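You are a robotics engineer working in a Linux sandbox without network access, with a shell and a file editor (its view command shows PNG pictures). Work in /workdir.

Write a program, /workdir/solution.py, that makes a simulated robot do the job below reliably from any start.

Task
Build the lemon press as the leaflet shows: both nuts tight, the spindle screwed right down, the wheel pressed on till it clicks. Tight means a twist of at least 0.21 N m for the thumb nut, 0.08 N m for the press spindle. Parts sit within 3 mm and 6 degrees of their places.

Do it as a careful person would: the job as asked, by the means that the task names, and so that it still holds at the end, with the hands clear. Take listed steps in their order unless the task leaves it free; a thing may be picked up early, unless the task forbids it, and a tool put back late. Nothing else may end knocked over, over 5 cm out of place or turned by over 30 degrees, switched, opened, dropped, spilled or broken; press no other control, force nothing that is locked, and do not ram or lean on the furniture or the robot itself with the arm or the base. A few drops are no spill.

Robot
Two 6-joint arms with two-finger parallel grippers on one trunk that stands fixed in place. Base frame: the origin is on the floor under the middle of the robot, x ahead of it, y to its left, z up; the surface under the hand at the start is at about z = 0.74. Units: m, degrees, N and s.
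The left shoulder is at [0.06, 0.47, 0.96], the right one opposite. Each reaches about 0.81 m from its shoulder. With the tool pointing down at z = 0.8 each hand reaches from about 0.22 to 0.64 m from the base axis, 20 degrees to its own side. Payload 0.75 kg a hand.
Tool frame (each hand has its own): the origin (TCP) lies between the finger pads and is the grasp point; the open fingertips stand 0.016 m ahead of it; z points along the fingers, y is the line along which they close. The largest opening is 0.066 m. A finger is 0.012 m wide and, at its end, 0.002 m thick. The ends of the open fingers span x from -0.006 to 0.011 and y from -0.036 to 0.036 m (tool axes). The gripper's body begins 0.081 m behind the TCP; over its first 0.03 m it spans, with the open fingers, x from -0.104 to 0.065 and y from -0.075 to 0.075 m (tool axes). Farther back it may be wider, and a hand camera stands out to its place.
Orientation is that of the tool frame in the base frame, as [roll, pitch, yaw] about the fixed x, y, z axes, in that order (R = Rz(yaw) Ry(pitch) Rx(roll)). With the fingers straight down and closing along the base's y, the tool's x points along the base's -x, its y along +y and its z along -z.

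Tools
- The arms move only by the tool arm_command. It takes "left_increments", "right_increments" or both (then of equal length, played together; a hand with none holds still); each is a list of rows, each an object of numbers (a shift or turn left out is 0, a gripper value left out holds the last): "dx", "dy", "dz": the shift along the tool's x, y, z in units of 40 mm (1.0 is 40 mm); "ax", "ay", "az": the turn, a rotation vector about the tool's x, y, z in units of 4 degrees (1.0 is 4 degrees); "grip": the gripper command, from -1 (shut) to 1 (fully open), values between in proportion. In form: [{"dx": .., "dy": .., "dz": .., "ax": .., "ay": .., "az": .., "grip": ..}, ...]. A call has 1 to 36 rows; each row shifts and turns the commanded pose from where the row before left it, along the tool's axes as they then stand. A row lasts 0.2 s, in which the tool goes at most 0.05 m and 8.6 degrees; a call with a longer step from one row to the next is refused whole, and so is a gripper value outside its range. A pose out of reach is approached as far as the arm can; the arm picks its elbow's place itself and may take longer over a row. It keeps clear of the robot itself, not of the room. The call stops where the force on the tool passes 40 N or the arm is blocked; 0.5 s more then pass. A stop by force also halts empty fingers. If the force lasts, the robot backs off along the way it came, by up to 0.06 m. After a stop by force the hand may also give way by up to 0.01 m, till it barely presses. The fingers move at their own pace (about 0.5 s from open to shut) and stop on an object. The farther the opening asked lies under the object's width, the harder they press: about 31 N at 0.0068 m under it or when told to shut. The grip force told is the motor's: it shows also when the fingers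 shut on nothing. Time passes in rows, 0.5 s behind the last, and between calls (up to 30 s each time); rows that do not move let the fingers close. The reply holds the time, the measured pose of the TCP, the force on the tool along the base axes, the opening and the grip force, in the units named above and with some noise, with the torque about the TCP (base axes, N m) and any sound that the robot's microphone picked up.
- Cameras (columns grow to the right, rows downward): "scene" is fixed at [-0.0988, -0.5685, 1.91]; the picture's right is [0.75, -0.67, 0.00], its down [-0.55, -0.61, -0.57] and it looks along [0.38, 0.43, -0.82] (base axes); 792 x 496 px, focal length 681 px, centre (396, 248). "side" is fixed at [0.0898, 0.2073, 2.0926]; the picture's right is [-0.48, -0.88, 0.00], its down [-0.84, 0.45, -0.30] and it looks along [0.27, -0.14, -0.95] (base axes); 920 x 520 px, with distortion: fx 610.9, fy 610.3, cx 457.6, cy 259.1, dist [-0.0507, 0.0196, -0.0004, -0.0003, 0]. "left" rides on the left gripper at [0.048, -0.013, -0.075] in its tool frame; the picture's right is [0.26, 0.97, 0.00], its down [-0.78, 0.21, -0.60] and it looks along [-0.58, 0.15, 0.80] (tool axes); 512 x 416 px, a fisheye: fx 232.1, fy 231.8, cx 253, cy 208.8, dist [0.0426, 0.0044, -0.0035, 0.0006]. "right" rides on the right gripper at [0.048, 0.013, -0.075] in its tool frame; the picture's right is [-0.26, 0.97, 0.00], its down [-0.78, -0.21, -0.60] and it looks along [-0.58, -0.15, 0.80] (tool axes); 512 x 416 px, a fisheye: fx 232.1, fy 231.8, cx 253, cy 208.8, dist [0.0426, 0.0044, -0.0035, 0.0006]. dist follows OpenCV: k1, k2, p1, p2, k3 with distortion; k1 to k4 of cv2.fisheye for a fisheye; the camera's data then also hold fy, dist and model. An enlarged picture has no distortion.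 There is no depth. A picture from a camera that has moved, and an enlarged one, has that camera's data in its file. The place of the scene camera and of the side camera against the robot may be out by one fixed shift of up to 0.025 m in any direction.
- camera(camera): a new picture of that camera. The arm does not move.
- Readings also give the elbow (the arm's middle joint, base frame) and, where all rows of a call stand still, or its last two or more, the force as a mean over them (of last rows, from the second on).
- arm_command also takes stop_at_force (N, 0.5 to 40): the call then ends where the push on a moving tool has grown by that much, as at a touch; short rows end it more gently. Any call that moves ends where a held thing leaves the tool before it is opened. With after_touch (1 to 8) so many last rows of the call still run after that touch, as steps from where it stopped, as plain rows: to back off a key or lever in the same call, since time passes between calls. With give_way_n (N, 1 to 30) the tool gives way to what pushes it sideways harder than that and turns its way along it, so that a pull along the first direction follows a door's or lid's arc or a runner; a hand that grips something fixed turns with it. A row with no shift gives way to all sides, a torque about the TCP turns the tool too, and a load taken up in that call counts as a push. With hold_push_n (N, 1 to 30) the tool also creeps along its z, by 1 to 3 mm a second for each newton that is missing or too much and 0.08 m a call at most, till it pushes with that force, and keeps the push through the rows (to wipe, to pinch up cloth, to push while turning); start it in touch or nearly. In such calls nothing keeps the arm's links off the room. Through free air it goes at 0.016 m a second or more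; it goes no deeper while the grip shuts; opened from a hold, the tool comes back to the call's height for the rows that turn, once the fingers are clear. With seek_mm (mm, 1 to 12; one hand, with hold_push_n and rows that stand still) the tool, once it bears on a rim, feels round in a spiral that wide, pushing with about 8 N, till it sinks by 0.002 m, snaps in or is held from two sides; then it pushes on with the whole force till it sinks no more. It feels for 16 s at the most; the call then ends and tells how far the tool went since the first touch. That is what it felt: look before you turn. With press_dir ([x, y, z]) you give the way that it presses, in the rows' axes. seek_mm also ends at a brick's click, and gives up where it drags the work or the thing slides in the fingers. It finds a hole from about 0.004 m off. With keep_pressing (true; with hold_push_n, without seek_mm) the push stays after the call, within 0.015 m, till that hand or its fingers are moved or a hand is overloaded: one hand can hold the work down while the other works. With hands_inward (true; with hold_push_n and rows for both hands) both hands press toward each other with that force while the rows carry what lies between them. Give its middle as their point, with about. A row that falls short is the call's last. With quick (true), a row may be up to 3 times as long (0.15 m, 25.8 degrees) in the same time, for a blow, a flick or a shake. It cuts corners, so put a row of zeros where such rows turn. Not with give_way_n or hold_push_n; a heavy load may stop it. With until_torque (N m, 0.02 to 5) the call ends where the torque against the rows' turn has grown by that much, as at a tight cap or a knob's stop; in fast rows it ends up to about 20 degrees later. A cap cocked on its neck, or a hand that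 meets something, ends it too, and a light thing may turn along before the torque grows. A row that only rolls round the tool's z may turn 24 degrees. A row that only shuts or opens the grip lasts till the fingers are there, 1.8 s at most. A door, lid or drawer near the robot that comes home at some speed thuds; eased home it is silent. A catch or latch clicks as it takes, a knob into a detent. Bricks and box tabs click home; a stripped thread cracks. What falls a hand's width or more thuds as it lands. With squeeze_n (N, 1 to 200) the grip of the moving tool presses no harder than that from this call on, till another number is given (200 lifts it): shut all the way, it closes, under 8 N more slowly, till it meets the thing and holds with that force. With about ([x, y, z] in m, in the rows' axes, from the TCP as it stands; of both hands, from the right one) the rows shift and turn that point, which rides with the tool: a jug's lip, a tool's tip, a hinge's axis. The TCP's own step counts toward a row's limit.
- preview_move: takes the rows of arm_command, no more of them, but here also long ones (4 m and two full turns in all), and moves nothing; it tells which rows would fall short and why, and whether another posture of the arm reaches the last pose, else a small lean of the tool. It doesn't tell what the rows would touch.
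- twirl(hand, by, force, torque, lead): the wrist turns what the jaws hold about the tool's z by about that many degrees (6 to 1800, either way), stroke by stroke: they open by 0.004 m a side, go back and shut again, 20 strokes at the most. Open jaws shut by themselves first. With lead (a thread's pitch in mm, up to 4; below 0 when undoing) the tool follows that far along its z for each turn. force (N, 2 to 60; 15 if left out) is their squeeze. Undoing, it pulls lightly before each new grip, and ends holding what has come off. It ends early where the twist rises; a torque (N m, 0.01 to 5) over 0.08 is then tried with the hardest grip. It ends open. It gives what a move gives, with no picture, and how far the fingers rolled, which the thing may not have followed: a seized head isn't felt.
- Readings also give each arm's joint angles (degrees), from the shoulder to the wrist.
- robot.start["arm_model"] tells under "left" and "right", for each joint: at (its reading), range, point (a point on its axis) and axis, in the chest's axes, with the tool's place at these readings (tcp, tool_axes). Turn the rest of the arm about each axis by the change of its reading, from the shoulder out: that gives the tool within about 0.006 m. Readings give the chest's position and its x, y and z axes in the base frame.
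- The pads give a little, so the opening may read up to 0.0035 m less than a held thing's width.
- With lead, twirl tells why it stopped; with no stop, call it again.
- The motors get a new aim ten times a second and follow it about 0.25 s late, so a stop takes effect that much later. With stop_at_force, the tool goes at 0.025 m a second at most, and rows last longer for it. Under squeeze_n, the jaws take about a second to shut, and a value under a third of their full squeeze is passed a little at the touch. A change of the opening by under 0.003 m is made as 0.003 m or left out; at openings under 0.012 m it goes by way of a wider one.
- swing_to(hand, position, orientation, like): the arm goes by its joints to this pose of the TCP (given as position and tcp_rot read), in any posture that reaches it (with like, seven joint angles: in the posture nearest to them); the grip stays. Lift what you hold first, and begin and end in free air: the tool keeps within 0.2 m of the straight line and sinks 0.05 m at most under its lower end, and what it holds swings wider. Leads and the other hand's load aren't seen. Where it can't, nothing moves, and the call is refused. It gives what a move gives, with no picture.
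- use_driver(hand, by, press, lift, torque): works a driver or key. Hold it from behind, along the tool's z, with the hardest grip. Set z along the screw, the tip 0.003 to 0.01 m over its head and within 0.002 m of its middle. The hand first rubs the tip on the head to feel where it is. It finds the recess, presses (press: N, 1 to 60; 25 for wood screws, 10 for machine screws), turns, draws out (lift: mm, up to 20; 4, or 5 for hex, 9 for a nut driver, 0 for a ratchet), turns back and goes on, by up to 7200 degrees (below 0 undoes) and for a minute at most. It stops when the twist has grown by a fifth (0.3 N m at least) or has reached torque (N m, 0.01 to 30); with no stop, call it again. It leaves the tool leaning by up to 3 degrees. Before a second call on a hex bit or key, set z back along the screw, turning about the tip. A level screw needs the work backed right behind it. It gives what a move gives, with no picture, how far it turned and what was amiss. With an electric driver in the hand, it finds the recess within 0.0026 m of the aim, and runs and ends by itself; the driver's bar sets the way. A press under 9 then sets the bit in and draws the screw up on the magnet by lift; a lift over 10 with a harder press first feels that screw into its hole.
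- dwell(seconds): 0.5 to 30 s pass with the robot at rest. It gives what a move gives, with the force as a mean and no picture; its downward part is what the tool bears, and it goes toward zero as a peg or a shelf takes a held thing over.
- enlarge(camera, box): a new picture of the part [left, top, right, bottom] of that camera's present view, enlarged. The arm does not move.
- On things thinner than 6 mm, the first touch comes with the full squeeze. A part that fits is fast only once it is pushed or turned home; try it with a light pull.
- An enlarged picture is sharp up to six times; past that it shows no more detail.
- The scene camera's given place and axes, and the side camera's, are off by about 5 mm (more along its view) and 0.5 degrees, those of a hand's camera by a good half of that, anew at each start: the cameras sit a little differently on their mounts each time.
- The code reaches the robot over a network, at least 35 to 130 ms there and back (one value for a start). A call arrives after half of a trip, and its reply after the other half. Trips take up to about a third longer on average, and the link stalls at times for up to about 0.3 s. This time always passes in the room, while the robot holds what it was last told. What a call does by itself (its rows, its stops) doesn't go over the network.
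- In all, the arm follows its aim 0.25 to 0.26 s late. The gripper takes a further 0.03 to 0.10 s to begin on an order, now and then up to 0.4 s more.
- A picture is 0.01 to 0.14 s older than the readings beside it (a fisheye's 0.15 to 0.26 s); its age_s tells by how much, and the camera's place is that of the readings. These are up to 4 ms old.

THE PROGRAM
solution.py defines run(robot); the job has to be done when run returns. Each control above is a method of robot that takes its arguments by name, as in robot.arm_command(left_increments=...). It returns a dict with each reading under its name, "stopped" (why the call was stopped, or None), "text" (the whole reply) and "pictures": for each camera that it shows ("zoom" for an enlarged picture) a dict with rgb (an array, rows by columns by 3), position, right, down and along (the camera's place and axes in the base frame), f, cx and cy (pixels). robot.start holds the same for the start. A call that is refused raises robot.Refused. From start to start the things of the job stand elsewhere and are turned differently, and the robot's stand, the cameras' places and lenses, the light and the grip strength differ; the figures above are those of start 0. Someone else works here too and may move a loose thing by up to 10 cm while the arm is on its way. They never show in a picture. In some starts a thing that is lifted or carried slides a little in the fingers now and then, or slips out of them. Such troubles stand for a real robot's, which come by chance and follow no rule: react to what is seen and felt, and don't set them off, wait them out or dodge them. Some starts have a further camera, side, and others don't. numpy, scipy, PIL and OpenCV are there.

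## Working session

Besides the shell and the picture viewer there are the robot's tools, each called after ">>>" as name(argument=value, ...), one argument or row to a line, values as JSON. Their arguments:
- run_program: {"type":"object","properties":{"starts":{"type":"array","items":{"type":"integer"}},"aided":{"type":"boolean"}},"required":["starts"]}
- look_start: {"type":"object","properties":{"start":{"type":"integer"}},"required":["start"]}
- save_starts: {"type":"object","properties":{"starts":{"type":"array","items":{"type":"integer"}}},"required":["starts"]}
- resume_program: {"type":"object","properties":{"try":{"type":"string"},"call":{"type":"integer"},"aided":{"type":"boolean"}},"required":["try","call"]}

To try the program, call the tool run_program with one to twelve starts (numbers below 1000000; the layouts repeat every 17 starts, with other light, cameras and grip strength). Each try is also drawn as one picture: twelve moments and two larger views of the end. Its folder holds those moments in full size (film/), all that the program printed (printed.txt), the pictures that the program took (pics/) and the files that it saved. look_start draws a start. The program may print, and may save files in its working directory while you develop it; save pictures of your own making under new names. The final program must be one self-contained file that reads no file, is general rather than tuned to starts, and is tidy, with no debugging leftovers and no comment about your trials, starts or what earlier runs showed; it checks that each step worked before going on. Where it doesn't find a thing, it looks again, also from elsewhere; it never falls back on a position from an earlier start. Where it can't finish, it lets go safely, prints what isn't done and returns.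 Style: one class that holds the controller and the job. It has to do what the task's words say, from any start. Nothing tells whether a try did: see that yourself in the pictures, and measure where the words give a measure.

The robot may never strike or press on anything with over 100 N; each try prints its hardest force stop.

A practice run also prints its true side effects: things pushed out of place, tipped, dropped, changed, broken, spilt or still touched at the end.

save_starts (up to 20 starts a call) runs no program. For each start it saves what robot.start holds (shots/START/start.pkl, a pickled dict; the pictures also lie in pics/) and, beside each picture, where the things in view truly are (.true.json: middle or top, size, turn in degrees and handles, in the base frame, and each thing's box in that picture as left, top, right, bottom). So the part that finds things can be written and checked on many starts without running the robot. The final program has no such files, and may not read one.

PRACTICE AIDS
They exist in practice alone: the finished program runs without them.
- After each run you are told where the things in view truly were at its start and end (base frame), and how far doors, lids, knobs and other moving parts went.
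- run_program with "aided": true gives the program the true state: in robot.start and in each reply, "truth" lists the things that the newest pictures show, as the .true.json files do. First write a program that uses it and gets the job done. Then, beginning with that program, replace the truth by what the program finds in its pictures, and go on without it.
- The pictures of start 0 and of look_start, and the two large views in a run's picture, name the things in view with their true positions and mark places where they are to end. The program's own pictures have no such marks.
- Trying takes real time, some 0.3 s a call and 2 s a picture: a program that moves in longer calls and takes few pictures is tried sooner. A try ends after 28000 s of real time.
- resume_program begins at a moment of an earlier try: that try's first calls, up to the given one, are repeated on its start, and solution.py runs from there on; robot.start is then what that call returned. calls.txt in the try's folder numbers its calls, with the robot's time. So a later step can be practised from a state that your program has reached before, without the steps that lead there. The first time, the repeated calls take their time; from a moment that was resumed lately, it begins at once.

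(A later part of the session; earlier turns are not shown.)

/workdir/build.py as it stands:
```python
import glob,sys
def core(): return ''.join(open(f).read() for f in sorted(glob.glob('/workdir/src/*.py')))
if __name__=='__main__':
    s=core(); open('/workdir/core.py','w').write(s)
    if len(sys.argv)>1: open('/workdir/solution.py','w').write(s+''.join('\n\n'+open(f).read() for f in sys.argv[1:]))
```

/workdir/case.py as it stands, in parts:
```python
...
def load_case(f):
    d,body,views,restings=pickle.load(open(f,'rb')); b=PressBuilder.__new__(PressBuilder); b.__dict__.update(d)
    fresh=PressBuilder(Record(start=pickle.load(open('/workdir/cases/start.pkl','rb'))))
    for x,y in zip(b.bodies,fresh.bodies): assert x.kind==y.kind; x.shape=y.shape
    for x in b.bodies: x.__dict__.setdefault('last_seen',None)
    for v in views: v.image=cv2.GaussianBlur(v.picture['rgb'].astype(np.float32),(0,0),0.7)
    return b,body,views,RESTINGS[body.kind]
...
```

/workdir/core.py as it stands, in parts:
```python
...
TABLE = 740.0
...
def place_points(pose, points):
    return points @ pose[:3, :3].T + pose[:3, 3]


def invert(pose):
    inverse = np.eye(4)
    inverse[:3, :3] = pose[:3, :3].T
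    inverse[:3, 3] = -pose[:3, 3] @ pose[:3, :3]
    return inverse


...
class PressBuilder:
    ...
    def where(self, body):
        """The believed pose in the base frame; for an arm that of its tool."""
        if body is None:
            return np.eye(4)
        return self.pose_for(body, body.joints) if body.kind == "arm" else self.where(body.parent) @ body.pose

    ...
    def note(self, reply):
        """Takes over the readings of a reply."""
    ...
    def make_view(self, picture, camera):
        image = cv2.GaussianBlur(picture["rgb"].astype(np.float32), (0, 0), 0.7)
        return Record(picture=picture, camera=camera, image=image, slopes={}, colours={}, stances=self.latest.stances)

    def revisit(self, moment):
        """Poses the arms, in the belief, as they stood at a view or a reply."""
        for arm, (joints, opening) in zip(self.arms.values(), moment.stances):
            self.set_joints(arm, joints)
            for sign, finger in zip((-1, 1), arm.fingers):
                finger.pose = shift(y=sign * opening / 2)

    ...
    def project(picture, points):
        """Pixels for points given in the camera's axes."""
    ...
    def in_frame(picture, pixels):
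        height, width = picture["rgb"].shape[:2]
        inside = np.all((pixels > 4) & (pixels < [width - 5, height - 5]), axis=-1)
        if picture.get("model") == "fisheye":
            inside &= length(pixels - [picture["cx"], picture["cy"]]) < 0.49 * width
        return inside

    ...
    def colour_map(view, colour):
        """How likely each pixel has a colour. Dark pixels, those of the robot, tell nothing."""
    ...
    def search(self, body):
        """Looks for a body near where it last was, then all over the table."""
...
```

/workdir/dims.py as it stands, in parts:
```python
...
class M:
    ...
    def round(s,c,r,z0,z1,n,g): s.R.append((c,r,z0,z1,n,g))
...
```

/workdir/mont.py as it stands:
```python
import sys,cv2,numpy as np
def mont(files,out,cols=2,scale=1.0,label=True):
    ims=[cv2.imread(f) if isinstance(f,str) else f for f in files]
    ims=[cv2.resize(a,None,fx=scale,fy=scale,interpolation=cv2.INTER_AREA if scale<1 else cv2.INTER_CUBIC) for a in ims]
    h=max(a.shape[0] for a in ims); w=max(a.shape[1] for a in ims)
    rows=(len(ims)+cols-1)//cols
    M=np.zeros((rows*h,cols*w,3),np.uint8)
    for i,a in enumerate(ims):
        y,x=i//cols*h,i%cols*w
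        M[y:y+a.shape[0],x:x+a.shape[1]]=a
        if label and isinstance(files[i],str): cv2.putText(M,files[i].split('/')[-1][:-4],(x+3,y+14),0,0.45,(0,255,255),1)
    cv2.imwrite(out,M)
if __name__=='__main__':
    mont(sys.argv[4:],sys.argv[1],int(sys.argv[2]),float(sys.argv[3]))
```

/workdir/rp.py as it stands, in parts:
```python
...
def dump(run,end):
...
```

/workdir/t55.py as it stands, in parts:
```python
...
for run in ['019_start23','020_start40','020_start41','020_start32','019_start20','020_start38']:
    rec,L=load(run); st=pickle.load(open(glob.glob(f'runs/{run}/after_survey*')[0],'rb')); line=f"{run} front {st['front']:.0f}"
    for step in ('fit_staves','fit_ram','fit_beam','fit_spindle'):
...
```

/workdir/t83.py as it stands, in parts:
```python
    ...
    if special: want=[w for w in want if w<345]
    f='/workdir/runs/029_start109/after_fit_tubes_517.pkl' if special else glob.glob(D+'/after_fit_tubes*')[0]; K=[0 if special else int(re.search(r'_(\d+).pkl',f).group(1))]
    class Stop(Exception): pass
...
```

```bash
cd /workdir; ls runs | tail -45; cat src/30_belief.py | sed -n 1,170p
```

```text
024_start98
025_start89
026_start100
026_start101
026_start102
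026_start103
026_start104
026_start105
026_start106
026_start107
026_start108
026_start99
027_start98
028_start98
029_start109
029_start110
029_start111
029_start112
029_start113
029_start114
029_start115
029_start116
029_start117
029_start118
030_start109
031_start119
031_start120
031_start121
031_start122
031_start123
031_start124
031_start125
031_start126
031_start127
031_start128
032_start129
032_start130
032_start131
032_start132
032_start133
032_start134
032_start135
032_start136
032_start137
032_start138


# ---------------------------------------------------------------------------------------------- the controller

CAMERA_MOUNT = {"left": pose_of([48.2, -12.8, -74.7, -31.15, -24.0, 72.45]),
                "right": pose_of([48.2, 12.8, -74.7, -25.7, -33.35, 100.8])}
OFFSET_SPREAD = np.array([1.8, 0.8, 0.8, 4.0, 2.5, 2.5])
PLAY = np.array([0.06, 0.08, 0.08, 0.1, 0.12, 0.12])
JOINT_SCATTER = np.array([0.06, 0.14, 0.15, 0.06, 0.09, 0.08])
STIFFNESS = np.array([4.0, 4.5, 4.4, 0.9, 3.0, 0.18])
FLAT = np.array([1, 1, 0, 0, 0, 1])
SLIPS = [0.5, 0.1, 0.5, 0.6, 0.8, 0.4], [1.5, 0.3, 1.5, 1.8, 2.4, 1.2], [4, 0.3, 8, 1.5, 4, 1], [3, 0.5, 3, 4, 12, 3]
SEAT_DOUBTS = [0.7, 0.7, 2, 1.5, 1.5, 1], [3, 3, 6, 5, 5, 5]
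BOTH = ("left", "right")
AWAY = shift(z=-5000)
PLATFORM = np.array([(x, y, z) for y in range(-620, 621, 10)
                     for x, z in ((185, 800), (185, 820), (185, 840), (160, 840), (130, 840))], float)
STAND_OFF, RISE, HOVER, RELEASE, STROKE = 40.0, 20.0, 22.0, 5.0, 290.0
LIGHT_GRIP, HARD_GRIP = 13, 200
PECKS = [(0, 0), (0, 0), (1.2, 0), (-0.6, 1), (-0.6, -1), (-2, 0), (1, 1.7), (1, -1.7)]
# Rounds of places (x, y, z, tilt, twist) from which the right hand looks at its half of the table; the left mirrors them.
STATIONS = [[(375, -370, 1000, 0, 0), (455, -420, 945, -12, 0), (455, -335, 945, 0, -60), (385, -225, 950, -15, -30),
             (450, -220, 945, 24, 0), (345, -90, 980, 0, 0), (480, -80, 945, 15, 90)],
            [(400, -500, 950, 10, 0), (470, -300, 950, 28, 0), (420, -280, 940, 0, 30), (310, -400, 960, -4, 0),
             (385, -170, 940, -15, 0), (455, -115, 940, 0, -60)]]


class PressBuilder:
    class Trouble(Exception):
        """A step did not work out."""

    class Missing(Trouble):
        """A part is nowhere to be seen."""

    def __init__(self, robot):
        self.robot = robot
        self.covariance = np.zeros((0, 0))
        self.bodies = []
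        self.clutter = PLATFORM
        self.shapes = {"base": base_shape(), "pan": pan_shape(), "rack": rack_shape(), "stave": stave_shape(),
                       "hoop": hoop_shape(), "ram": ram_shape(), "stand": stand_shape(), "tube": tube_shape(),
                       "beam": beam_shape(), "nut": nut_shape(), "spindle": spindle_shape(), "wheel": wheel_shape()}
        self.arms = {side: self.add_arm(side) for side in BOTH}
        (self.base, self.rack, self.pan, self.stand, self.beam, self.wheel, self.hoop, self.ram, self.spindle, *self.nuts) = (
            self.add_body(kind, None, AWAY, np.zeros(6))
            for kind in "base rack pan stand beam wheel hoop ram spindle nut nut".split())
        self.staves = [self.add_body("stave", self.rack, slot, [0.6, 0.6, 0.2, 0.3, 0.3, 2]) for slot in RACK_SLOTS]
        self.tubes = [self.add_body("tube", self.stand, slot, [0.6, 0.6, 0.4, 0.3, 0.3, 0]) for slot in STAND_SLOTS]
        self.lost = None
        self.note(robot.start)

    # ------------------------------------------------------------------------------------------------- belief

    def add_states(self, spread):
        first, count = len(self.covariance), len(spread)
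        self.covariance = np.pad(self.covariance, (0, count))
        self.covariance[first:, first:] = np.diag(np.square(spread))
        return slice(first, first + count)

    def add_body(self, kind, parent, pose, spread, shape=None):
        """Adds a thing whose pose is given against its parent: another body, an arm, or None for the room."""
        body = Record(kind=kind, shape=shape or self.shapes.get(kind), parent=parent, pose=pose, last_seen=None,
                      rise=RISE + {"stave": 5, "tube": 12}.get(kind, 0), states=self.add_states(spread),
                      places=[(parent, pose)] if kind in ("stave", "tube") else [])
        self.bodies.append(body)
        return body

    def add_arm(self, side):
        """An arm's foot and camera sit a little off, and its joints differ from their readings by offsets and play."""
        arm = Record(kind="arm", side=side, errors=np.zeros(12), joints=np.zeros(6), opening=WIDEST, held=None,
                     grasp=None, view=None, parked=False,
                     aim=None, aim_known=False, heading=np.zeros(6), trim=np.zeros((2, 6)), table_colour=None,
                     states=self.add_states(np.r_[OFFSET_SPREAD, PLAY]))
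        arm.parent = self.add_body("foot", None, shift(*SHOULDER[side]), [4, 4, 3, 0.4, 0.4, 0])
        arm.camera = self.add_body("camera", arm, CAMERA_MOUNT[side], [2.5, 2.5, 2.5, 0.6, 0.6, 0.6])
        arm.palm = self.add_body("palm", arm, np.eye(4), np.zeros(6), palm_shape(-1 if side == "left" else 1))
        arm.fingers = [self.add_body("finger", arm, np.eye(4), np.zeros(6), finger_shape(sign)) for sign in (-1, 1)]
        return arm

    @staticmethod
    def misplacement(arm):
        """The motion that takes an arm from where it is meant to stand to where it stands."""
        return arm.parent.pose @ shift(*-SHOULDER[arm.side])

    def pose_for(self, arm, joints):
        """Where the tool truly is when the joints read so."""
        return self.misplacement(arm) @ tool_pose(arm.side, joints + arm.errors[:6] + arm.errors[6:])

    def joints_for(self, arm, pose):
        """What the joints read when the tool truly is there; None if it is out of reach."""
        joints = solve_joints(arm.side, invert(self.misplacement(arm)) @ pose)
        return None if joints is None else joints - arm.errors[:6] - arm.errors[6:]

    def where(self, body):
        """The believed pose in the base frame; for an arm that of its tool."""
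        if body is None:
            return np.eye(4)
        return self.pose_for(body, body.joints) if body.kind == "arm" else self.where(body.parent) @ body.pose

    def is_missing(self, body):
        return self.where(body)[2, 3] < 0

    def sensitivity(self, body):
        """The body's twist in the base frame for a unit of each state."""
        matrix = np.zeros((6, len(self.covariance)))
        while body is not None:
            if body.kind == "arm":
                twists = joint_twists(body.side, body.joints + body.errors[:6])
                matrix[:, body.states] = np.tile(adjoint(self.misplacement(body)) @ twists, 2)
            else:
                matrix[:, body.states] = adjoint(self.where(body))
            body = body.parent
        return matrix

    def relative_sensitivity(self, body, other):
        """The same for the body's motion against another, in the body's own axes."""
        return adjoint(invert(self.where(body))) @ (self.sensitivity(body) - self.sensitivity(other))

    def correct(self, change):
        for arm in self.arms.values():
            arm.errors = arm.errors + change[arm.states]
        for body in self.bodies:
            if change[body.states].any():
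                body.pose = body.pose @ pose_of(change[body.states])

    def put(self, body, parent, pose, spread, kept=np.zeros(6)):
        """Gives a body a new parent and pose. Kept and spread, both in the parent's axes, tell which of its
        former errors stay with it and how large the new ones are."""
        old_axes, new_axes = (np.kron(np.eye(2), at[:3, :3]) for at in (invert(self.where(parent)) @ self.where(body), pose))
        change = np.eye(len(self.covariance))
        change[body.states] = new_axes.T @ np.diag(kept) @ old_axes @ self.relative_sensitivity(body, parent)
        self.covariance = change @ self.covariance @ change.T
        body.parent, body.pose = parent, pose
        self.loosen(body, spread)

    def loosen(self, body, spread):
        """Adds doubt about a body's pose, in its parent's axes; a load turns about the fingertips."""
        pivot = shift(3, 0, 8) if body.parent is not None and body.parent.kind == "arm" else shift(*body.pose[:3, 3])
        axes = adjoint(invert(body.pose) @ pivot)
        axes[5] *= body.kind not in ROUND
        self.covariance[body.states, body.states] += axes @ np.diag(np.square(spread)) @ axes.T

    def note(self, reply):
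        """Takes over the readings of a reply."""
        self.latest = Record(stances=[], heard=str(reply.get("heard", "")))
        for side, arm in self.arms.items():
            pose = shift(*np.multiply(reply[side + "_position"], 1000))
            pose[:3, :3] = Rotation.from_euler("xyz", reply[side + "_tcp_rot"], degrees=True).as_matrix()
            joints = solve_joints(side, pose)
            if joints is None:
                joints = np.delete(reply[side + "_joint angles"], 2)
            if arm.aim is None or reply.get("stopped"):
                arm.aim, arm.aim_known = joints, False
            arm.opening = reply[side + "_grip_width"] * 1000
            self.latest.stances.append((joints, arm.opening))
        self.revisit(self.latest)
        return reply

    def set_joints(self, arm, joints):
        """What is known of the joints' play fades as they move."""
        kept = np.full(6, np.exp(-np.abs(joints - arm.joints).max() / 15))
        play = np.arange(6, 12) + arm.states.start
        arm.joints = joints
        arm.errors[6:] *= kept
        self.covariance[play] *= kept[:, None]
        self.covariance[:, play] *= kept
        self.covariance[play, play] += (1 - kept ** 2) * PLAY ** 2
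```

```bash
cd /workdir; sed -n 1,60p src/40_vision.py; ls runs/032_start138 | head -40; cat show.py | head -30
```

```text
    # ------------------------------------------------------------------------------------------------- vision

    def make_view(self, picture, camera):
        image = cv2.GaussianBlur(picture["rgb"].astype(np.float32), (0, 0), 0.7)
        return Record(picture=picture, camera=camera, image=image, slopes={}, colours={}, stances=self.latest.stances)

    def revisit(self, moment):
        """Poses the arms, in the belief, as they stood at a view or a reply."""
        for arm, (joints, opening) in zip(self.arms.values(), moment.stances):
            self.set_joints(arm, joints)
            for sign, finger in zip((-1, 1), arm.fingers):
                finger.pose = shift(y=sign * opening / 2)

    @staticmethod
    def project(picture, points):
        """Pixels for points given in the camera's axes."""
        flat = points[..., :2]
        if picture.get("model") == "fisheye":
            angle = np.arctan2(length(flat), points[..., 2])
            flat = unit(flat) * (angle * np.polyval([*picture["dist"][::-1], 1], angle ** 2))[..., None]
        else:
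            flat = flat / np.maximum(points[..., 2:], 1e-6)
        return flat * [picture["f"], picture.get("fy", picture["f"])] + [picture["cx"], picture["cy"]]

    @staticmethod
    def in_frame(picture, pixels):
        height, width = picture["rgb"].shape[:2]
        inside = np.all((pixels > 4) & (pixels < [width - 5, height - 5]), axis=-1)
        if picture.get("model") == "fisheye":
            inside &= length(pixels - [picture["cx"], picture["cy"]]) < 0.49 * width
        return inside

    @staticmethod
    def blocked(planes, points, eye, margin):
        """Which points cannot be seen from the eye, for solids that are grown by the margin."""
        normals, size = planes[..., :3].reshape(-1, 3).T, (len(points), *planes.shape[:2])
        room = (margin - planes[..., 3].ravel() - points @ normals).reshape(size)
        rate = ((eye - points) @ normals).reshape(size)
        cross = room / np.where(rate == 0, 1e-9, rate)
        return np.any(np.where(rate < 0, cross, 0).max(axis=2) < np.where(rate >= 0, cross, 1).min(axis=2), axis=1)

    def screens(self, camera, body):
        """The shapes that may stand between a camera and a body, as (shape, pose, margin)."""
        eye, middle = self.where(camera)[:3, 3], place_points(self.where(body), body.shape.middle)
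        found = []
        for other in self.bodies:
            if other.shape is None or other is body or (other.kind == "palm" and other.parent is camera.parent):
                continue
            pose = self.where(other)
            centre = place_points(pose, other.shape.middle)
            share = np.clip((centre - eye) @ (middle - eye) / length(middle - eye) ** 2, 0, 1)
            if length(eye + share * (middle - eye) - centre) < other.shape.radius + share * body.shape.radius:
                found.append((other.shape, pose, 1.0 if other.kind in ("finger", "palm") else -0.3))
        return found

    def visible(self, view, shape, pose, points, screens):
        """Which points of a shape show in the view, with the shape at a pose in the camera's axes."""
        seen = self.in_frame(view.picture, self.project(view.picture, place_points(pose, points)))
        camera = self.where(view.camera)
after_survey_58.pkl
calls.txt
film
film.png
log.txt
pics
printed.txt
rec.pkl
solution.py
# show.py run call... [-c x0,y0,x1,y1] [-o] : montage of looks with believed edges overlay
import sys,pickle,numpy as np,cv2
from mont import mont
run=sys.argv[1]; rec=pickle.load(open(f'runs/{run}/rec.pkl','rb')); A=sys.argv[2:]; crop=None; over=False; cols=4; sc=1
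if '-c' in A: i=A.index('-c'); crop=list(map(int,A[i+1].split(','))); del A[i:i+2]
if '-s' in A: i=A.index('-s'); sc=float(A[i+1]); del A[i:i+2]
if '-n' in A: i=A.index('-n'); cols=int(A[i+1]); del A[i:i+2]
if '-o' in A: A.remove('-o'); over=True
if over:
    from core import *
    b=PressBuilder(Record(start=dict(rec[0])))
ims=[]
for a in A:
    lo,hi=(map(int,a.split('-')) if '-' in a else (int(a),int(a)))
    for k in range(lo,min(hi+1,len(rec))):
        for c,p in rec[k]['pictures'].items():
            rgb=cv2.imdecode(p['rgb'],1); im=cv2.resize(rgb[...,::-1],None,fx=sc,fy=sc,interpolation=cv2.INTER_CUBIC); im=np.clip(255*(im/255.)**.75,0,255).astype(np.uint8)
            if over and 'belief' in rec[k]:
                B=rec[k]['belief']; cam=[T for kd,T in B if kd=='camera'][c=='right']
                for (kd,T),body in zip(B,b.bodies):
                    if body.shape is None or kd=='palm': continue
                    Q=place_points(invert(cam)@T,body.shape.points); Q=Q[unit(Q)[:,2]>.1]
                    for u in (b.project(p,Q)+.5)*sc-.5: cv2.circle(im,(int(u[0]*16),int(u[1]*16)),10,(255,0,255),-1,cv2.LINE_AA,4)
            if crop: im=im[int(crop[1]*sc):int(crop[3]*sc),int(crop[0]*sc):int(crop[2]*sc)].copy()
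            cv2.putText(im,f'{k}{c[0]}',(3,16),0,.55,(0,255,255),2); ims.append(im)
mont(ims,'v/a.png',cols,1)
```

```bash
cd /workdir; export OMP_NUM_THREADS=1; python3 build.py; cat > t80.py <<'E'
# free-table maps after the survey for all dev runs -> cases/free_maps.pkl
import sys,glob,pickle,re,numpy as np,cv2,core
from core import *
def load(D):
    rec=pickle.load(open(D+'/rec.pkl','rb')); f=glob.glob(D+'/after_survey*')[0]; end=int(re.search(r'_(\d+).pkl',f).group(1))
    b=PressBuilder.__new__(PressBuilder); b.__dict__.update(pickle.load(open(f,'rb')))
    fresh=PressBuilder(Record(start=pickle.load(open('/workdir/cases/start.pkl','rb'))))
    for x,y in zip(b.bodies,fresh.bodies): x.shape=y.shape
    views=[]
    for r in rec[1:end+1]:
        b.note(r)
        if r['call']=='camera':
            (c,p),=r['pictures'].items(); views.append(b.make_view(dict(p,rgb=cv2.imdecode(p['rgb'],1)),b.arms[c].camera))
    return b,views
if __name__=='__main__':
    import types; m=types.ModuleType('old'); m.__dict__.update(core.__dict__); sys.modules['old']=m
    out={}
    for D in sorted(glob.glob('runs/0[23][269]_start*')):
        try: b,views=load(D)
        except Exception as e: print(D,'skip',repr(e)[:80]); continue
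        old=b.front,b.left_edge
        grid = np.stack(np.meshgrid(np.arange(180, 820, 8.0), np.arange(-760, 700, 8.0), [TABLE], indexing="ij"), axis=-1).astype(np.float32)
        fr=[];ins=[]
        for view in views:
            b.revisit(view); table=b.colour_map(view,'table'); dark=b.colour_map(view,'dark')
            pixels = b.project(view.picture, place_points(invert(b.where(view.camera)), grid))
            column, row = np.moveaxis(np.int32(pixels + 0.5).clip(0, np.subtract(table.shape[::-1], 1)), -1, 0)
            inside = b.in_frame(view.picture, pixels)
            fr.append((inside & (cv2.erode(table, None) > 0.5)[row, column])[...,0]); ins.append((inside&(dark[row,column]<.5))[...,0])
        out[D]=(np.array(fr),np.array(ins),old); print(D,np.round(old),len(views),flush=True)
    pickle.dump(out,open('cases/free_maps.pkl','wb'))
E
time python3 t80.py
```

```text
runs/022_start68 skip KeyError('left_position')
runs/022_start69 skip KeyError('left_position')
runs/022_start70 skip KeyError('left_position')
runs/022_start71 skip KeyError('left_position')
runs/022_start72 skip KeyError('left_position')
runs/022_start73 skip KeyError('left_position')
runs/022_start74 skip KeyError('left_position')
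runs/022_start75 skip KeyError('left_position')
runs/022_start76 skip KeyError('left_position')
runs/022_start78 skip KeyError('left_position')
runs/026_start100 skip KeyError('left_position')
runs/026_start101 skip KeyError('left_position')
runs/026_start102 skip KeyError('left_position')
runs/026_start103 skip KeyError('left_position')
runs/026_start104 skip KeyError('left_position')
runs/026_start105 skip KeyError('left_position')
runs/026_start106 skip KeyError('left_position')
runs/026_start107 skip KeyError('left_position')
runs/026_start108 skip KeyError('left_position')
runs/026_start99 skip KeyError('left_position')
runs/029_start109 skip KeyError('left_position')
runs/029_start110 skip KeyError('left_position')
runs/029_start111 skip KeyError('left_position')
runs/029_start112 skip KeyError('left_position')
runs/029_start113 skip KeyError('left_position')
runs/029_start114 skip KeyError('left_position')
runs/029_start115 skip KeyError('left_position')
runs/029_start116 skip KeyError('left_position')
runs/029_start117 skip KeyError('left_position')
runs/029_start118 skip KeyError('left_position')
runs/032_start129 skip KeyError('left_position')
runs/032_start130 skip KeyError('left_position')
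runs/032_start131 skip KeyError('left_position')
runs/032_start132 skip KeyError('left_position')
runs/032_start133 skip KeyError('left_position')
runs/032_start134 skip KeyError('left_position')
runs/032_start135 skip KeyError('left_position')
runs/032_start136 skip KeyError('left_position')
runs/032_start137 skip KeyError('left_position')
runs/032_start138 skip KeyError('left_position')
real	0m37.946s
user	0m30.175s
sys	0m5.471s
```

```bash
cd /workdir; export OMP_NUM_THREADS=1; sed -i "s/^        b.note(r)$/        if 'left_position' in r: b.note(r)/" t80.py; time python3 t80.py | paste - - -
```

```text
runs/022_start68 [278. 448.] 14	runs/022_start69 [238. 544.] 14	runs/022_start70 [238. 496.] 14
runs/022_start71 [238. 512.] 14	runs/022_start72 [286. 544.] 14	runs/022_start73 [246. 496.] 14
runs/022_start74 [286. 400.] 14	runs/022_start75 [286. 440.] 14	runs/022_start76 [238. 592.] 14
runs/022_start78 [230. 392.] 14	runs/026_start100 [246. 400.] 14	runs/026_start101 [238. 544.] 14
runs/026_start102 [286. 440.] 14	runs/026_start103 [246. 544.] 14	runs/026_start104 [238. 496.] 14
runs/026_start105 [230. 488.] 14	runs/026_start106 [286. 536.] 26	runs/026_start107 [246. 496.] 14
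runs/026_start108 [286. 400.] 14	runs/026_start99 [230. 496.] 14	runs/029_start109 [286. 440.] 14
runs/029_start110 [238. 592.] 14	runs/029_start111 [238. 496.] 14	runs/029_start112 [230. 392.] 14
runs/029_start113 [286. 536.] 14	runs/029_start114 [238. 496.] 14	runs/029_start115 [230. 544.] 14
runs/029_start116 [230. 496.] 14	runs/029_start117 [246. 392.] 14	runs/029_start118 [238. 544.] 14
runs/032_start129 [230. 392.] 14	runs/032_start130 [286. 536.] 14	runs/032_start131 [238. 496.] 14
runs/032_start132 [230. 544.] 14	runs/032_start133 [238. 496.] 14	runs/032_start134 [246. 392.] 14
runs/032_start135 [238. 544.] 14	runs/032_start136 [286. 440.] 14	runs/032_start137 [246. 544.] 14
runs/032_start138 [174. 496.] 26		
real	2m55.359s
user	2m49.010s
sys	0m4.353s
```

```bash
cd /workdir; cat > t81.py <<'E'
import pickle,numpy as np,cv2
from mont import mont
M=pickle.load(open('cases/free_maps.pkl','rb')); ims=[]
for D in ['runs/032_start138','runs/026_start104','runs/026_start106','runs/032_start129','runs/032_start136','runs/022_start76']:
    fr,ins,old=M[D]; n=fr.sum(0); im=np.zeros(n.shape+(3,),np.uint8); im[...,2]=np.minimum(ins.sum(0)*30,120); im[n>0]=np.c_[np.minimum(100+40*n[n>0],255),np.minimum(60+40*n[n>0],255),0*n[n>0]]
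    im=cv2.resize(im[::-1,::-1],None,fx=3,fy=3,interpolation=cv2.INTER_NEAREST); cv2.putText(im,D[5:],(3,16),0,.55,(0,255,255),2); ims.append(im)
mont(ims,'v/a.png',2,1)
E
python3 t81.py
```

```text
(no output)
```

View /workdir/v/a.png

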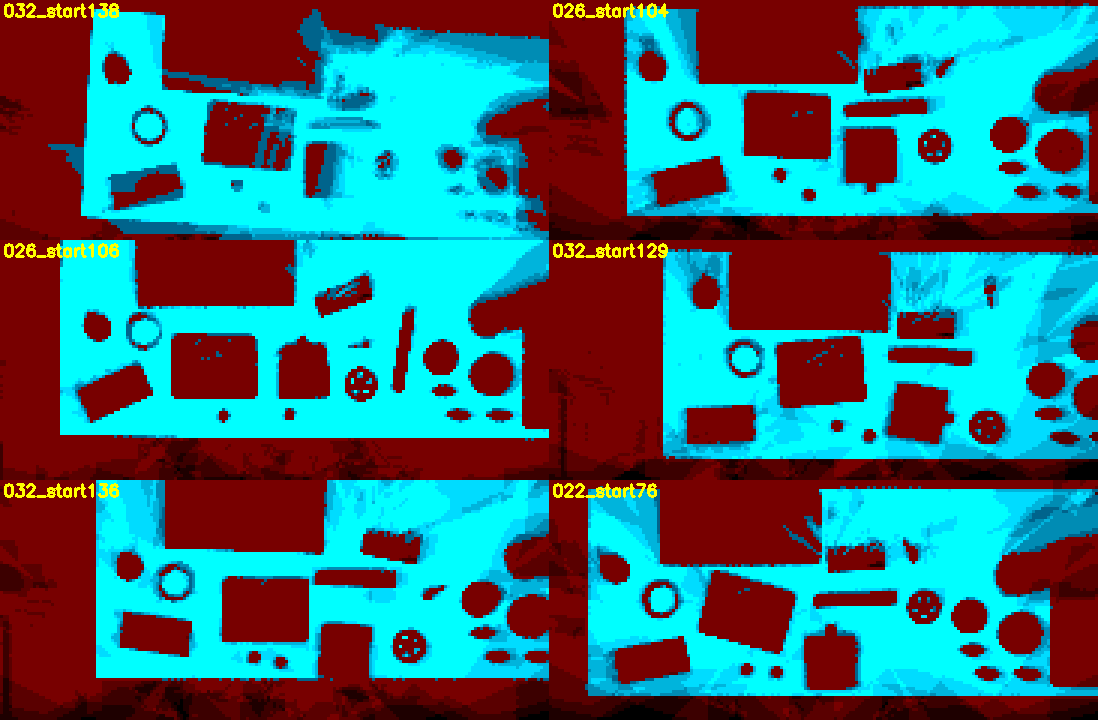

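```bash
cd /workdir; grep -v travel runs/032_start138/log.txt | head -60 | cut -c1-200; cat runs/032_start138/printed.txt; ls shots | head -30; grep -n "138\|truly" runs/032_start138/calls.txt | head
```

```text
===== survey 0 t 0 real 0 cpu 2
[0 t0]> survey
DROPS {'rng': Generator(PCG64) at 0x7FEA2DB1C4A0, 'ram': [0]}
 [32] find base -> 2.43 [436.3  29.8 740.  -97.2   0.    0. ] cpu32.9
 [32] find rack -> 2.88 [311.5 302.9 740.   99.4   0.    0. ] cpu20.0
 [32] find pan -> 0.00 [    0.     0. -5000.     0.     0.     0.] cpu11.1
 [32] find stand -> 0.00 [    0.     0. -5000.     0.     0.     0.] cpu13.6
 [32] find beam -> 0.00 [    0.     0. -5000.     0.     0.     0.] cpu7.8
 [32] find wheel -> 0.00 [    0.     0. -5000.     0.     0.     0.] cpu3.1
 [32] find hoop -> 3.31 [468.8 290.4 740.   -0.1   0.    0. ] cpu3.6
 [32] find ram -> 1.61 [621.  372.9 740.    0.    0.    0. ] cpu5.9
 [32] find spindle -> 0.00 [    0.     0. -5000.     0.     0.     0.] cpu11.8
 [32] find nut -> 2.78 [321.4  67.9 740.    2.1   0.    0. ] cpu4.4
 [32] find nut -> 1.55 [265.2  -5.5 740.    0.    0.    0. ] cpu3.7
 [58] find pan -> 0.00 [    0.     0. -5000.     0.     0.     0.] cpu21.1
 [58] find stand -> 0.00 [    0.     0. -5000.     0.     0.     0.] cpu19.7
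 [58] find beam -> 0.00 [    0.     0. -5000.     0.     0.     0.] cpu12.0
 [58] find wheel -> 0.00 [    0.     0. -5000.     0.     0.     0.] cpu4.6
 [58] find spindle -> 0.00 [    0.     0. -5000.     0.     0.     0.] cpu11.3
===== fit_pan 58 t 126.5 real 861 cpu 209
[58 t126]> draw_base_near
 [58] plan_base -> # 1 cpu0.8
 [58 t126]> set_aside nut . #
  [58] plan nut -> <left cost 0.01 tilt 0/0 shift>  
  [58] plan nut -> <left cost 0.03 tilt 0/0 shift>  
  [58] plan nut -> <left cost 0.03 tilt 0/0 shift>  
  [58 t126]> pick L nut .
   [59 t160]> close_in L nut .
    [61] confirm nut -> True [ 0.9 -0.  -0.1  0.  -0.   0. ] [0.95, [0.96, 0.92, 0.83]] 
    [63] confirm nut -> True [-0.1  0.2 -0.1  0.   0.   0. ] [0.9, [0.94, 0.92, 0.78]] 
    [63] settle L -> None miss [0.1 0.3 1. ] n0 
    [64] settle L -> None miss [-0.2  0.6 -0.8] n0 
    [65] set_grip L ->  open 28.4 
   [67] confirm nut -> True [ 0.2 -0.   0.2  0.1 -0.3 -0. ] [0.94, [0.95, 0.89, 0.69]] 
  [67] plan nut -> <left cost 0.02 tilt 0/0 shift>  
  [69] confirm nut -> True [ 0.   0.1  0.2 -0.   0.3 -0. ] [0.9, [0.94, 0.91, 0.79]] 
  [69 t175]> put_in L . [426. 208. 740.  30.   0.   0.]
   [69 t175]> line_up L . [426. 208. 740.  30.   0.   0.] (0,0)
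    [71] confirm nut -> True [-0.  -0.  -0.  -0.3  0.3 -0. ] [0.88, [0.95, 0.91, 0.63]] 
    [75] settle L -> None miss [ 0.1  0.3 -2.2] n4 
   [76] lower L -> 0.90 miss [ 1.2 -0.6  0.9] n1 
   [78] lower L -> 2.29 miss [ 1.4 -0.6  2.3] n2 
   [79] set_grip L ->  open 40.3 
   [80 t188]> check_seat L nut .
    [81] confirm nut -> True [ 0.9 -1.5  0.4 -0.1 -0.1  0. ] [0.84, [0.96, 0.91, 0.78]] 
 [81 t188]> set_aside nut . #
  [81] plan nut -> <left cost 0.07 tilt 0/0 shift>  cpu3.7
  [81] plan nut -> <right cost 0.36 tilt 0/0 twirl>  cpu3.0
  [81] plan nut -> <right cost 0.36 tilt 0/0 twirl>  cpu2.3
  [81 t188]> pick R nut .
   [83 t202]> close_in R nut .
    [85] confirm nut -> False [0. 0. 0. 0. 0. 0.] [0.0, 0.57, [0.16, 0.07, 0.82]] 
    TROUBLE close_in the nut is not where it was
[85 t207]> search nut
 [85 t207]> look_round [265.2  -5.6 770. ]
 [91] confirm nut -> False [0. 0. 0. 0. 0. 0.] [0.0, 0.0] 
 [91] confirm nut -> False [0. 0. 0. 0. 0. 0.] [0.0, 0.0] 
 [91] confirm nut -> False [0. 0. 0. 0. 0. 0.] [0.0, 0.0] 
 [91] find nut -> 1.94 [281.7 -38.  740.   -0.7   0.    0. ] cpu2.9
 [91] find_anyhow nut -> True [281.7 -38.  740.   -0.7   0.    0. ] cpu2.9
EXC fit_pan Missing('the nut cannot be found')
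peak MB 353
real 1789 robot 600.7
0
1
10
11
12
13
14
15
16
2
3
4
5
6
7
8
9
138:138 337.6 s arm_command
```

```bash
cd /workdir; sed -n 60,200p src/40_vision.py; sed -n 75,125p src/45_find.py
```

```text
        camera = self.where(view.camera)
        for other, other_pose, margin in [(shape, camera @ pose, -0.35)] + screens:
            to_other = invert(other_pose) @ camera
            seen[seen] = ~self.blocked(other.planes, place_points(to_other @ pose, points[seen]), to_other[:3, 3], margin)
        return seen

    def edges(self, view, shape, pose, screens):
        """The points and tangents of the shape's edges and outlines that show in the view."""
        eye = invert(pose)[:3, 3]
        across = np.cross(shape.tangents, eye - shape.points)
        sine = np.clip(shape.radii / (length(across)[:, None] + 1e-9), -1, 1)
        points = shape.points + shape.radii * (np.sqrt(1 - sine ** 2) * unit(across)
                                               + sine * np.cross(unit(across), shape.tangents))
        keep = length(np.cross(unit(points - eye), shape.tangents)) > 0.15
        keep[keep] = self.visible(view, shape, pose, points[keep], screens)
        return points[keep], shape.tangents[keep]

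    def pixel_flow(self, view, pose, points):
        """The points' pixels, and how these move for a unit of each twist of the shape."""
        pixels = self.project(view.picture, place_points(pose, points))
        moved = [self.project(view.picture, place_points(pose @ pose_of(step), points)) for step in 0.01 * np.eye(6)]
        return pixels, (np.stack(moved, axis=2) - pixels[..., None]) / 0.01

    def pixel_normals(self, view, pose, points, tangents):
        along = unit(self.project(view.picture, place_points(pose, points + 0.02 * tangents))
                     - self.project(view.picture, place_points(pose, points)))
        return along[:, ::-1] * [-1, 1]

    @staticmethod
    def slopes(view, blur):
        """The strength of the picture's edges across eight directions, less what all directions share, in hundredths."""
        if blur not in view.slopes:
            image = np.log(cv2.GaussianBlur(view.image, (0, 0), 0.6 * blur) + 25)
            across, down = cv2.Sobel(image, -1, 1, 0) / 8, cv2.Sobel(image, -1, 0, 1) / 8
            maps = np.stack([length(across * float(np.cos(a)) + down * float(np.sin(a))) for a in np.arange(8) * np.pi / 8])
            maps = maps / (maps.max(axis=0) + 0.06 / blur)
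            view.slopes[blur] = np.rint(100 * (maps - maps.mean(axis=0))).astype(np.int8)
        return view.slopes[blur]

    def search_edges(self, view, pose, points, tangents, root):
        """Searches the likely poses (pose + root @ offset) on ever finer grids for the best overlap of edges."""
        pick = np.linspace(0, len(points) - 1, min(len(points), 160)).astype(int)
        points, tangents = points[pick], tangents[pick]
        height, width = view.image.shape[:2]
        offset, reach = np.zeros(6), None
        while True:
            here = pose @ pose_of(root @ offset)
            pixels, flow = self.pixel_flow(view, here, points)
            normals = self.pixel_normals(view, here, points, tangents)
            if reach is None:
                _, spread, axes = np.linalg.svd((flow @ root).reshape(-1, 6) / np.sqrt(len(points)), full_matrices=False)
                reach = 3 * spread
            if reach.max() < 4:
                return offset
            step = next(s for s in (2, 3, 4, 6, 8, 12, 16, 24, 32, 64) if np.prod(2 * (reach // s) + 1) < 30000 or s == 64)
            ticks = [np.arange(-(r // step), r // step + 1) * step / max(s, 1e-9) for r, s in zip(reach, spread)]
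            trials = np.stack(np.meshgrid(*ticks), axis=-1).reshape(-1, 6) @ axes
            direction = np.round(np.arctan2(normals[:, 1], normals[:, 0]) * 8 / np.pi).astype(int) % 8
            scores = []
            for batch in np.array_split(trials, len(trials) // 1000 + 1):
                moved = (batch @ (flow @ root).reshape(-1, 6).T + pixels.ravel() + 0.5).astype(np.int32)
                rows, columns = moved[:, 1::2].clip(0, height - 1), moved[:, ::2].clip(0, width - 1)
                scores.append(self.slopes(view, step)[direction, rows, columns].mean(axis=1))
            offset = offset + trials[np.argmax(np.concatenate(scores) - 0.4 * np.sum((offset + trials) ** 2, axis=1))]
            reach = np.minimum(reach, 1.5 * step if step > 2 else 0)

    @staticmethod
    def match_edges(view, pixels, normals, spread):
        """For each point, the distance along its normal to the likeliest edge, and that edge's strength."""
        reach = int(2 * spread) + 2
        ticks = np.arange(-reach - 1, reach + 2)
        profile = 0
        for aside in (-1.5, 0, 1.5):
            at = (pixels + aside * normals[:, ::-1] * [1, -1])[:, None] + ticks[:, None] * normals[:, None]
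            profile += cv2.remap(view.image, at.astype(np.float32), None, cv2.INTER_LINEAR, borderMode=cv2.BORDER_REPLICATE)
        slope = length((profile[:, 2:] - profile[:, :-2]) / (profile.mean(axis=1, keepdims=True) + 75)) / 2
        before, here, after = slope[:, :-2], slope[:, 1:-1], slope[:, 2:]
        score = ((here >= before) & (here > after)) * np.minimum(here, 0.2) * np.exp(-0.5 * (ticks[2:-2] / spread) ** 2)
        rows, best = np.arange(len(pixels)), score.argmax(axis=1)
        before, here, after = before[rows, best], here[rows, best], after[rows, best]
        fraction = np.clip(0.5 * (before - after) / np.minimum(before - 2 * here + after, -1e-9), -0.5, 0.5)
        return ticks[2:-2][best] + fraction, np.clip((here - 0.012) / 0.04, 0, 1) * (score[rows, best] > 0)

    def fit(self, view, body):
        """Fits a body's edges to a view, within what the belief allows; None if too little of it shows."""
        start = invert(self.where(view.camera)) @ self.where(body)
        screens = self.screens(view.camera, body)
        points, tangents = self.edges(view, body.shape, start, screens)
        if len(points) < 15:
            return None
        matrix = self.relative_sensitivity(body, view.camera)
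        matrix[5] *= body.kind not in ROUND
        floor = np.square(np.r_[[0.12] * 3, [0.15 / body.shape.radius / RADIAN] * 3])
        root = np.linalg.cholesky(matrix @ self.covariance @ matrix.T + np.diag(floor))
        offset = self.search_edges(view, start, points, tangents, root)
        for spread in (3.0, 2.0, 1.5, 1.2):
            pose = start @ pose_of(root @ offset)
            if spread > 1.8:
                points, tangents = self.edges(view, body.shape, pose, screens)
                if len(points) < 15:
                    return None
            pixels, flow = self.pixel_flow(view, pose, points)
            normals = self.pixel_normals(view, pose, points, tangents)
            distance, strength = self.match_edges(view, pixels, normals, spread)
            flow = np.einsum("ni,nij->nj", normals, flow)
            noise = np.hypot(0.35, 0.25 * length(flow[:, :3]))
            flow, step = flow @ root, np.zeros(6)
            for tolerance in np.geomspace(spread, 0.5 * spread, 4):
                miss = (distance - flow @ step) / np.maximum(tolerance, 1.5 * noise)
                weight = strength / (1 + miss ** 2) ** 2 / noise ** 2 * min(0.4, 60 / len(points))
                information = flow.T @ (flow * weight[:, None]) + np.eye(6)
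                step = np.linalg.solve(information, flow.T @ (weight * distance) - offset)
            offset = offset + step
        agreeing = (np.abs(distance - flow @ step) < 2 * noise) & (strength > 0.1)
        row, column = np.int32(pixels[:, ::-1] + 0.5).clip(0, np.subtract(view.image.shape[:2], 1)).T
        lit = self.colour_map(view, "dark")[row, column] < 0.5
        return Record(pose=start @ pose_of(root @ offset), offset=offset, information=information,
                      gain=np.linalg.solve(root, matrix @ self.covariance).T,
                      share=agreeing.sum() / max(np.sum(agreeing | lit), 0.6 * len(points)))

    def observe(self, view, body):
        """Updates the belief from a body's edges in a view. Gives the share of them that it saw, or 0 for too few."""
        for _ in range(3):
            fit = self.fit(view, body)
            if fit is None or fit.share < 0.4 or length(fit.offset) > 7:
                return 0.0
            before = self.where(view.camera), self.where(body)
            self.correct(fit.gain @ fit.offset)
            if np.abs(twist_between(invert(before[0]) @ before[1], fit.pose)).max() < 4:
                break
        self.covariance -= fit.gain @ (np.eye(6) - np.linalg.inv(fit.information)) @ fit.gain.T
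        return fit.share
        if table.any():
            cv2.fillConvexPoly(table, cv2.convexHull(cv2.findNonZero(table)), 1)
        on_top = cv2.distanceTransform(table, cv2.DIST_L2, 3)[pad:-pad, pad:-pad] * cell > 0.5 * body.shape.half[:2].min()
        covered = self.silhouette(view, [other for other in self.bodies
                                         if other.kind in RESTINGS and self.root_of(other) is not body])
        points, colours, weights = zip(*self.template(body, resting))
        keys = [(colour, 5 * round(point[2] / 5)) for point, colour in zip(points, colours)]
        fits = {colour: self.colour_fit(view, colour, set(colours), covered) for colour in set(colours)}
        layers = {(colour, z): self.layer(view, grid + z * UP, *fits[colour]) for colour, z in set(keys)}
        for yaw in np.linspace(0, period, 4 * int(period * RADIAN * body.shape.radius / 28) or 1, endpoint=False):
            within, around = np.zeros((2, size, size), np.float32)
            cells = np.round(turned(np.array(points)[:, :2], yaw) / cell).astype(int) + pad
            for (i, j), key, weight in zip(cells, keys, weights):
                total = around if key[0] == "table" else within
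                total += weight * layers[key][i:i + size, j:j + size]
            score = np.sqrt(within * around)
            for i, j in np.argwhere(on_top & (score > 0.52) & (score == cv2.dilate(score, np.ones((9, 9))))):
                found.append((score[i, j], on_table(*grid[i + pad, j + pad, :2], yaw) @ resting, view))
        return found

    def silhouette(self, view, bodies, colours=COLOURS):
        """The pixels of a view that these bodies cover with their parts of these colours."""
        covered, to_camera = np.zeros(view.image.shape[:2], np.uint8), invert(self.where(view.camera))
        for body in bodies:
            pose = to_camera @ self.where(body)
            for corners in (place_points(pose, corners) for corners, colour in body.shape.solids if colour in colours):
                if length(pose[:3, 3]) < 1000 and unit(corners)[:, 2].min() > -0.2:
                    cv2.fillConvexPoly(covered, cv2.convexHull(np.int32(self.project(view.picture, corners) + 0.5)), 1)
        return covered

    def resemblance(self, view, bodies):
        """How much of a body shows in a view, how far that has its colours, and how far its outline ends them.
        Colours that cannot be made out count as a poor match."""
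        to_camera = invert(self.where(view.camera))
        colours = {name: self.colour_map(view, name)
                   for name in {"dark", "table"}.union(*(body.shape.colours for body in bodies))}
        outline = self.silhouette(view, bodies)
        shown, matching = [], []
        for member in bodies:
            shape, pose = member.shape, to_camera @ self.where(member)
            facing = np.sum(unit(invert(pose)[:3, 3] - shape.skin) * shape.normals, axis=1) > 0.25
            picks = np.flatnonzero(facing)[::max(1, facing.sum() // 150)]
            own = [screen for screen in self.screens(view.camera, member) if screen[2] < 0]
            pixels = self.project(view.picture, place_points(pose, shape.skin[picks]))
            column, row = np.int32(pixels + 0.5).clip(0, np.subtract(outline.shape[::-1], 1)).T
            lit = self.in_frame(view.picture, pixels) & (colours["dark"][row, column] < 0.5)
            seen = lit & self.visible(view, shape, pose, shape.skin[picks], own)
            shown += list(lit)
            matching += [(colours[name][r, c], 0.4 if name == "steel" else 1.0)
                         for name, r, c in zip(shape.colours[picks][seen], row[seen], column[seen])]
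        distance = cv2.distanceTransform(1 - outline, cv2.DIST_L2, 3)
```

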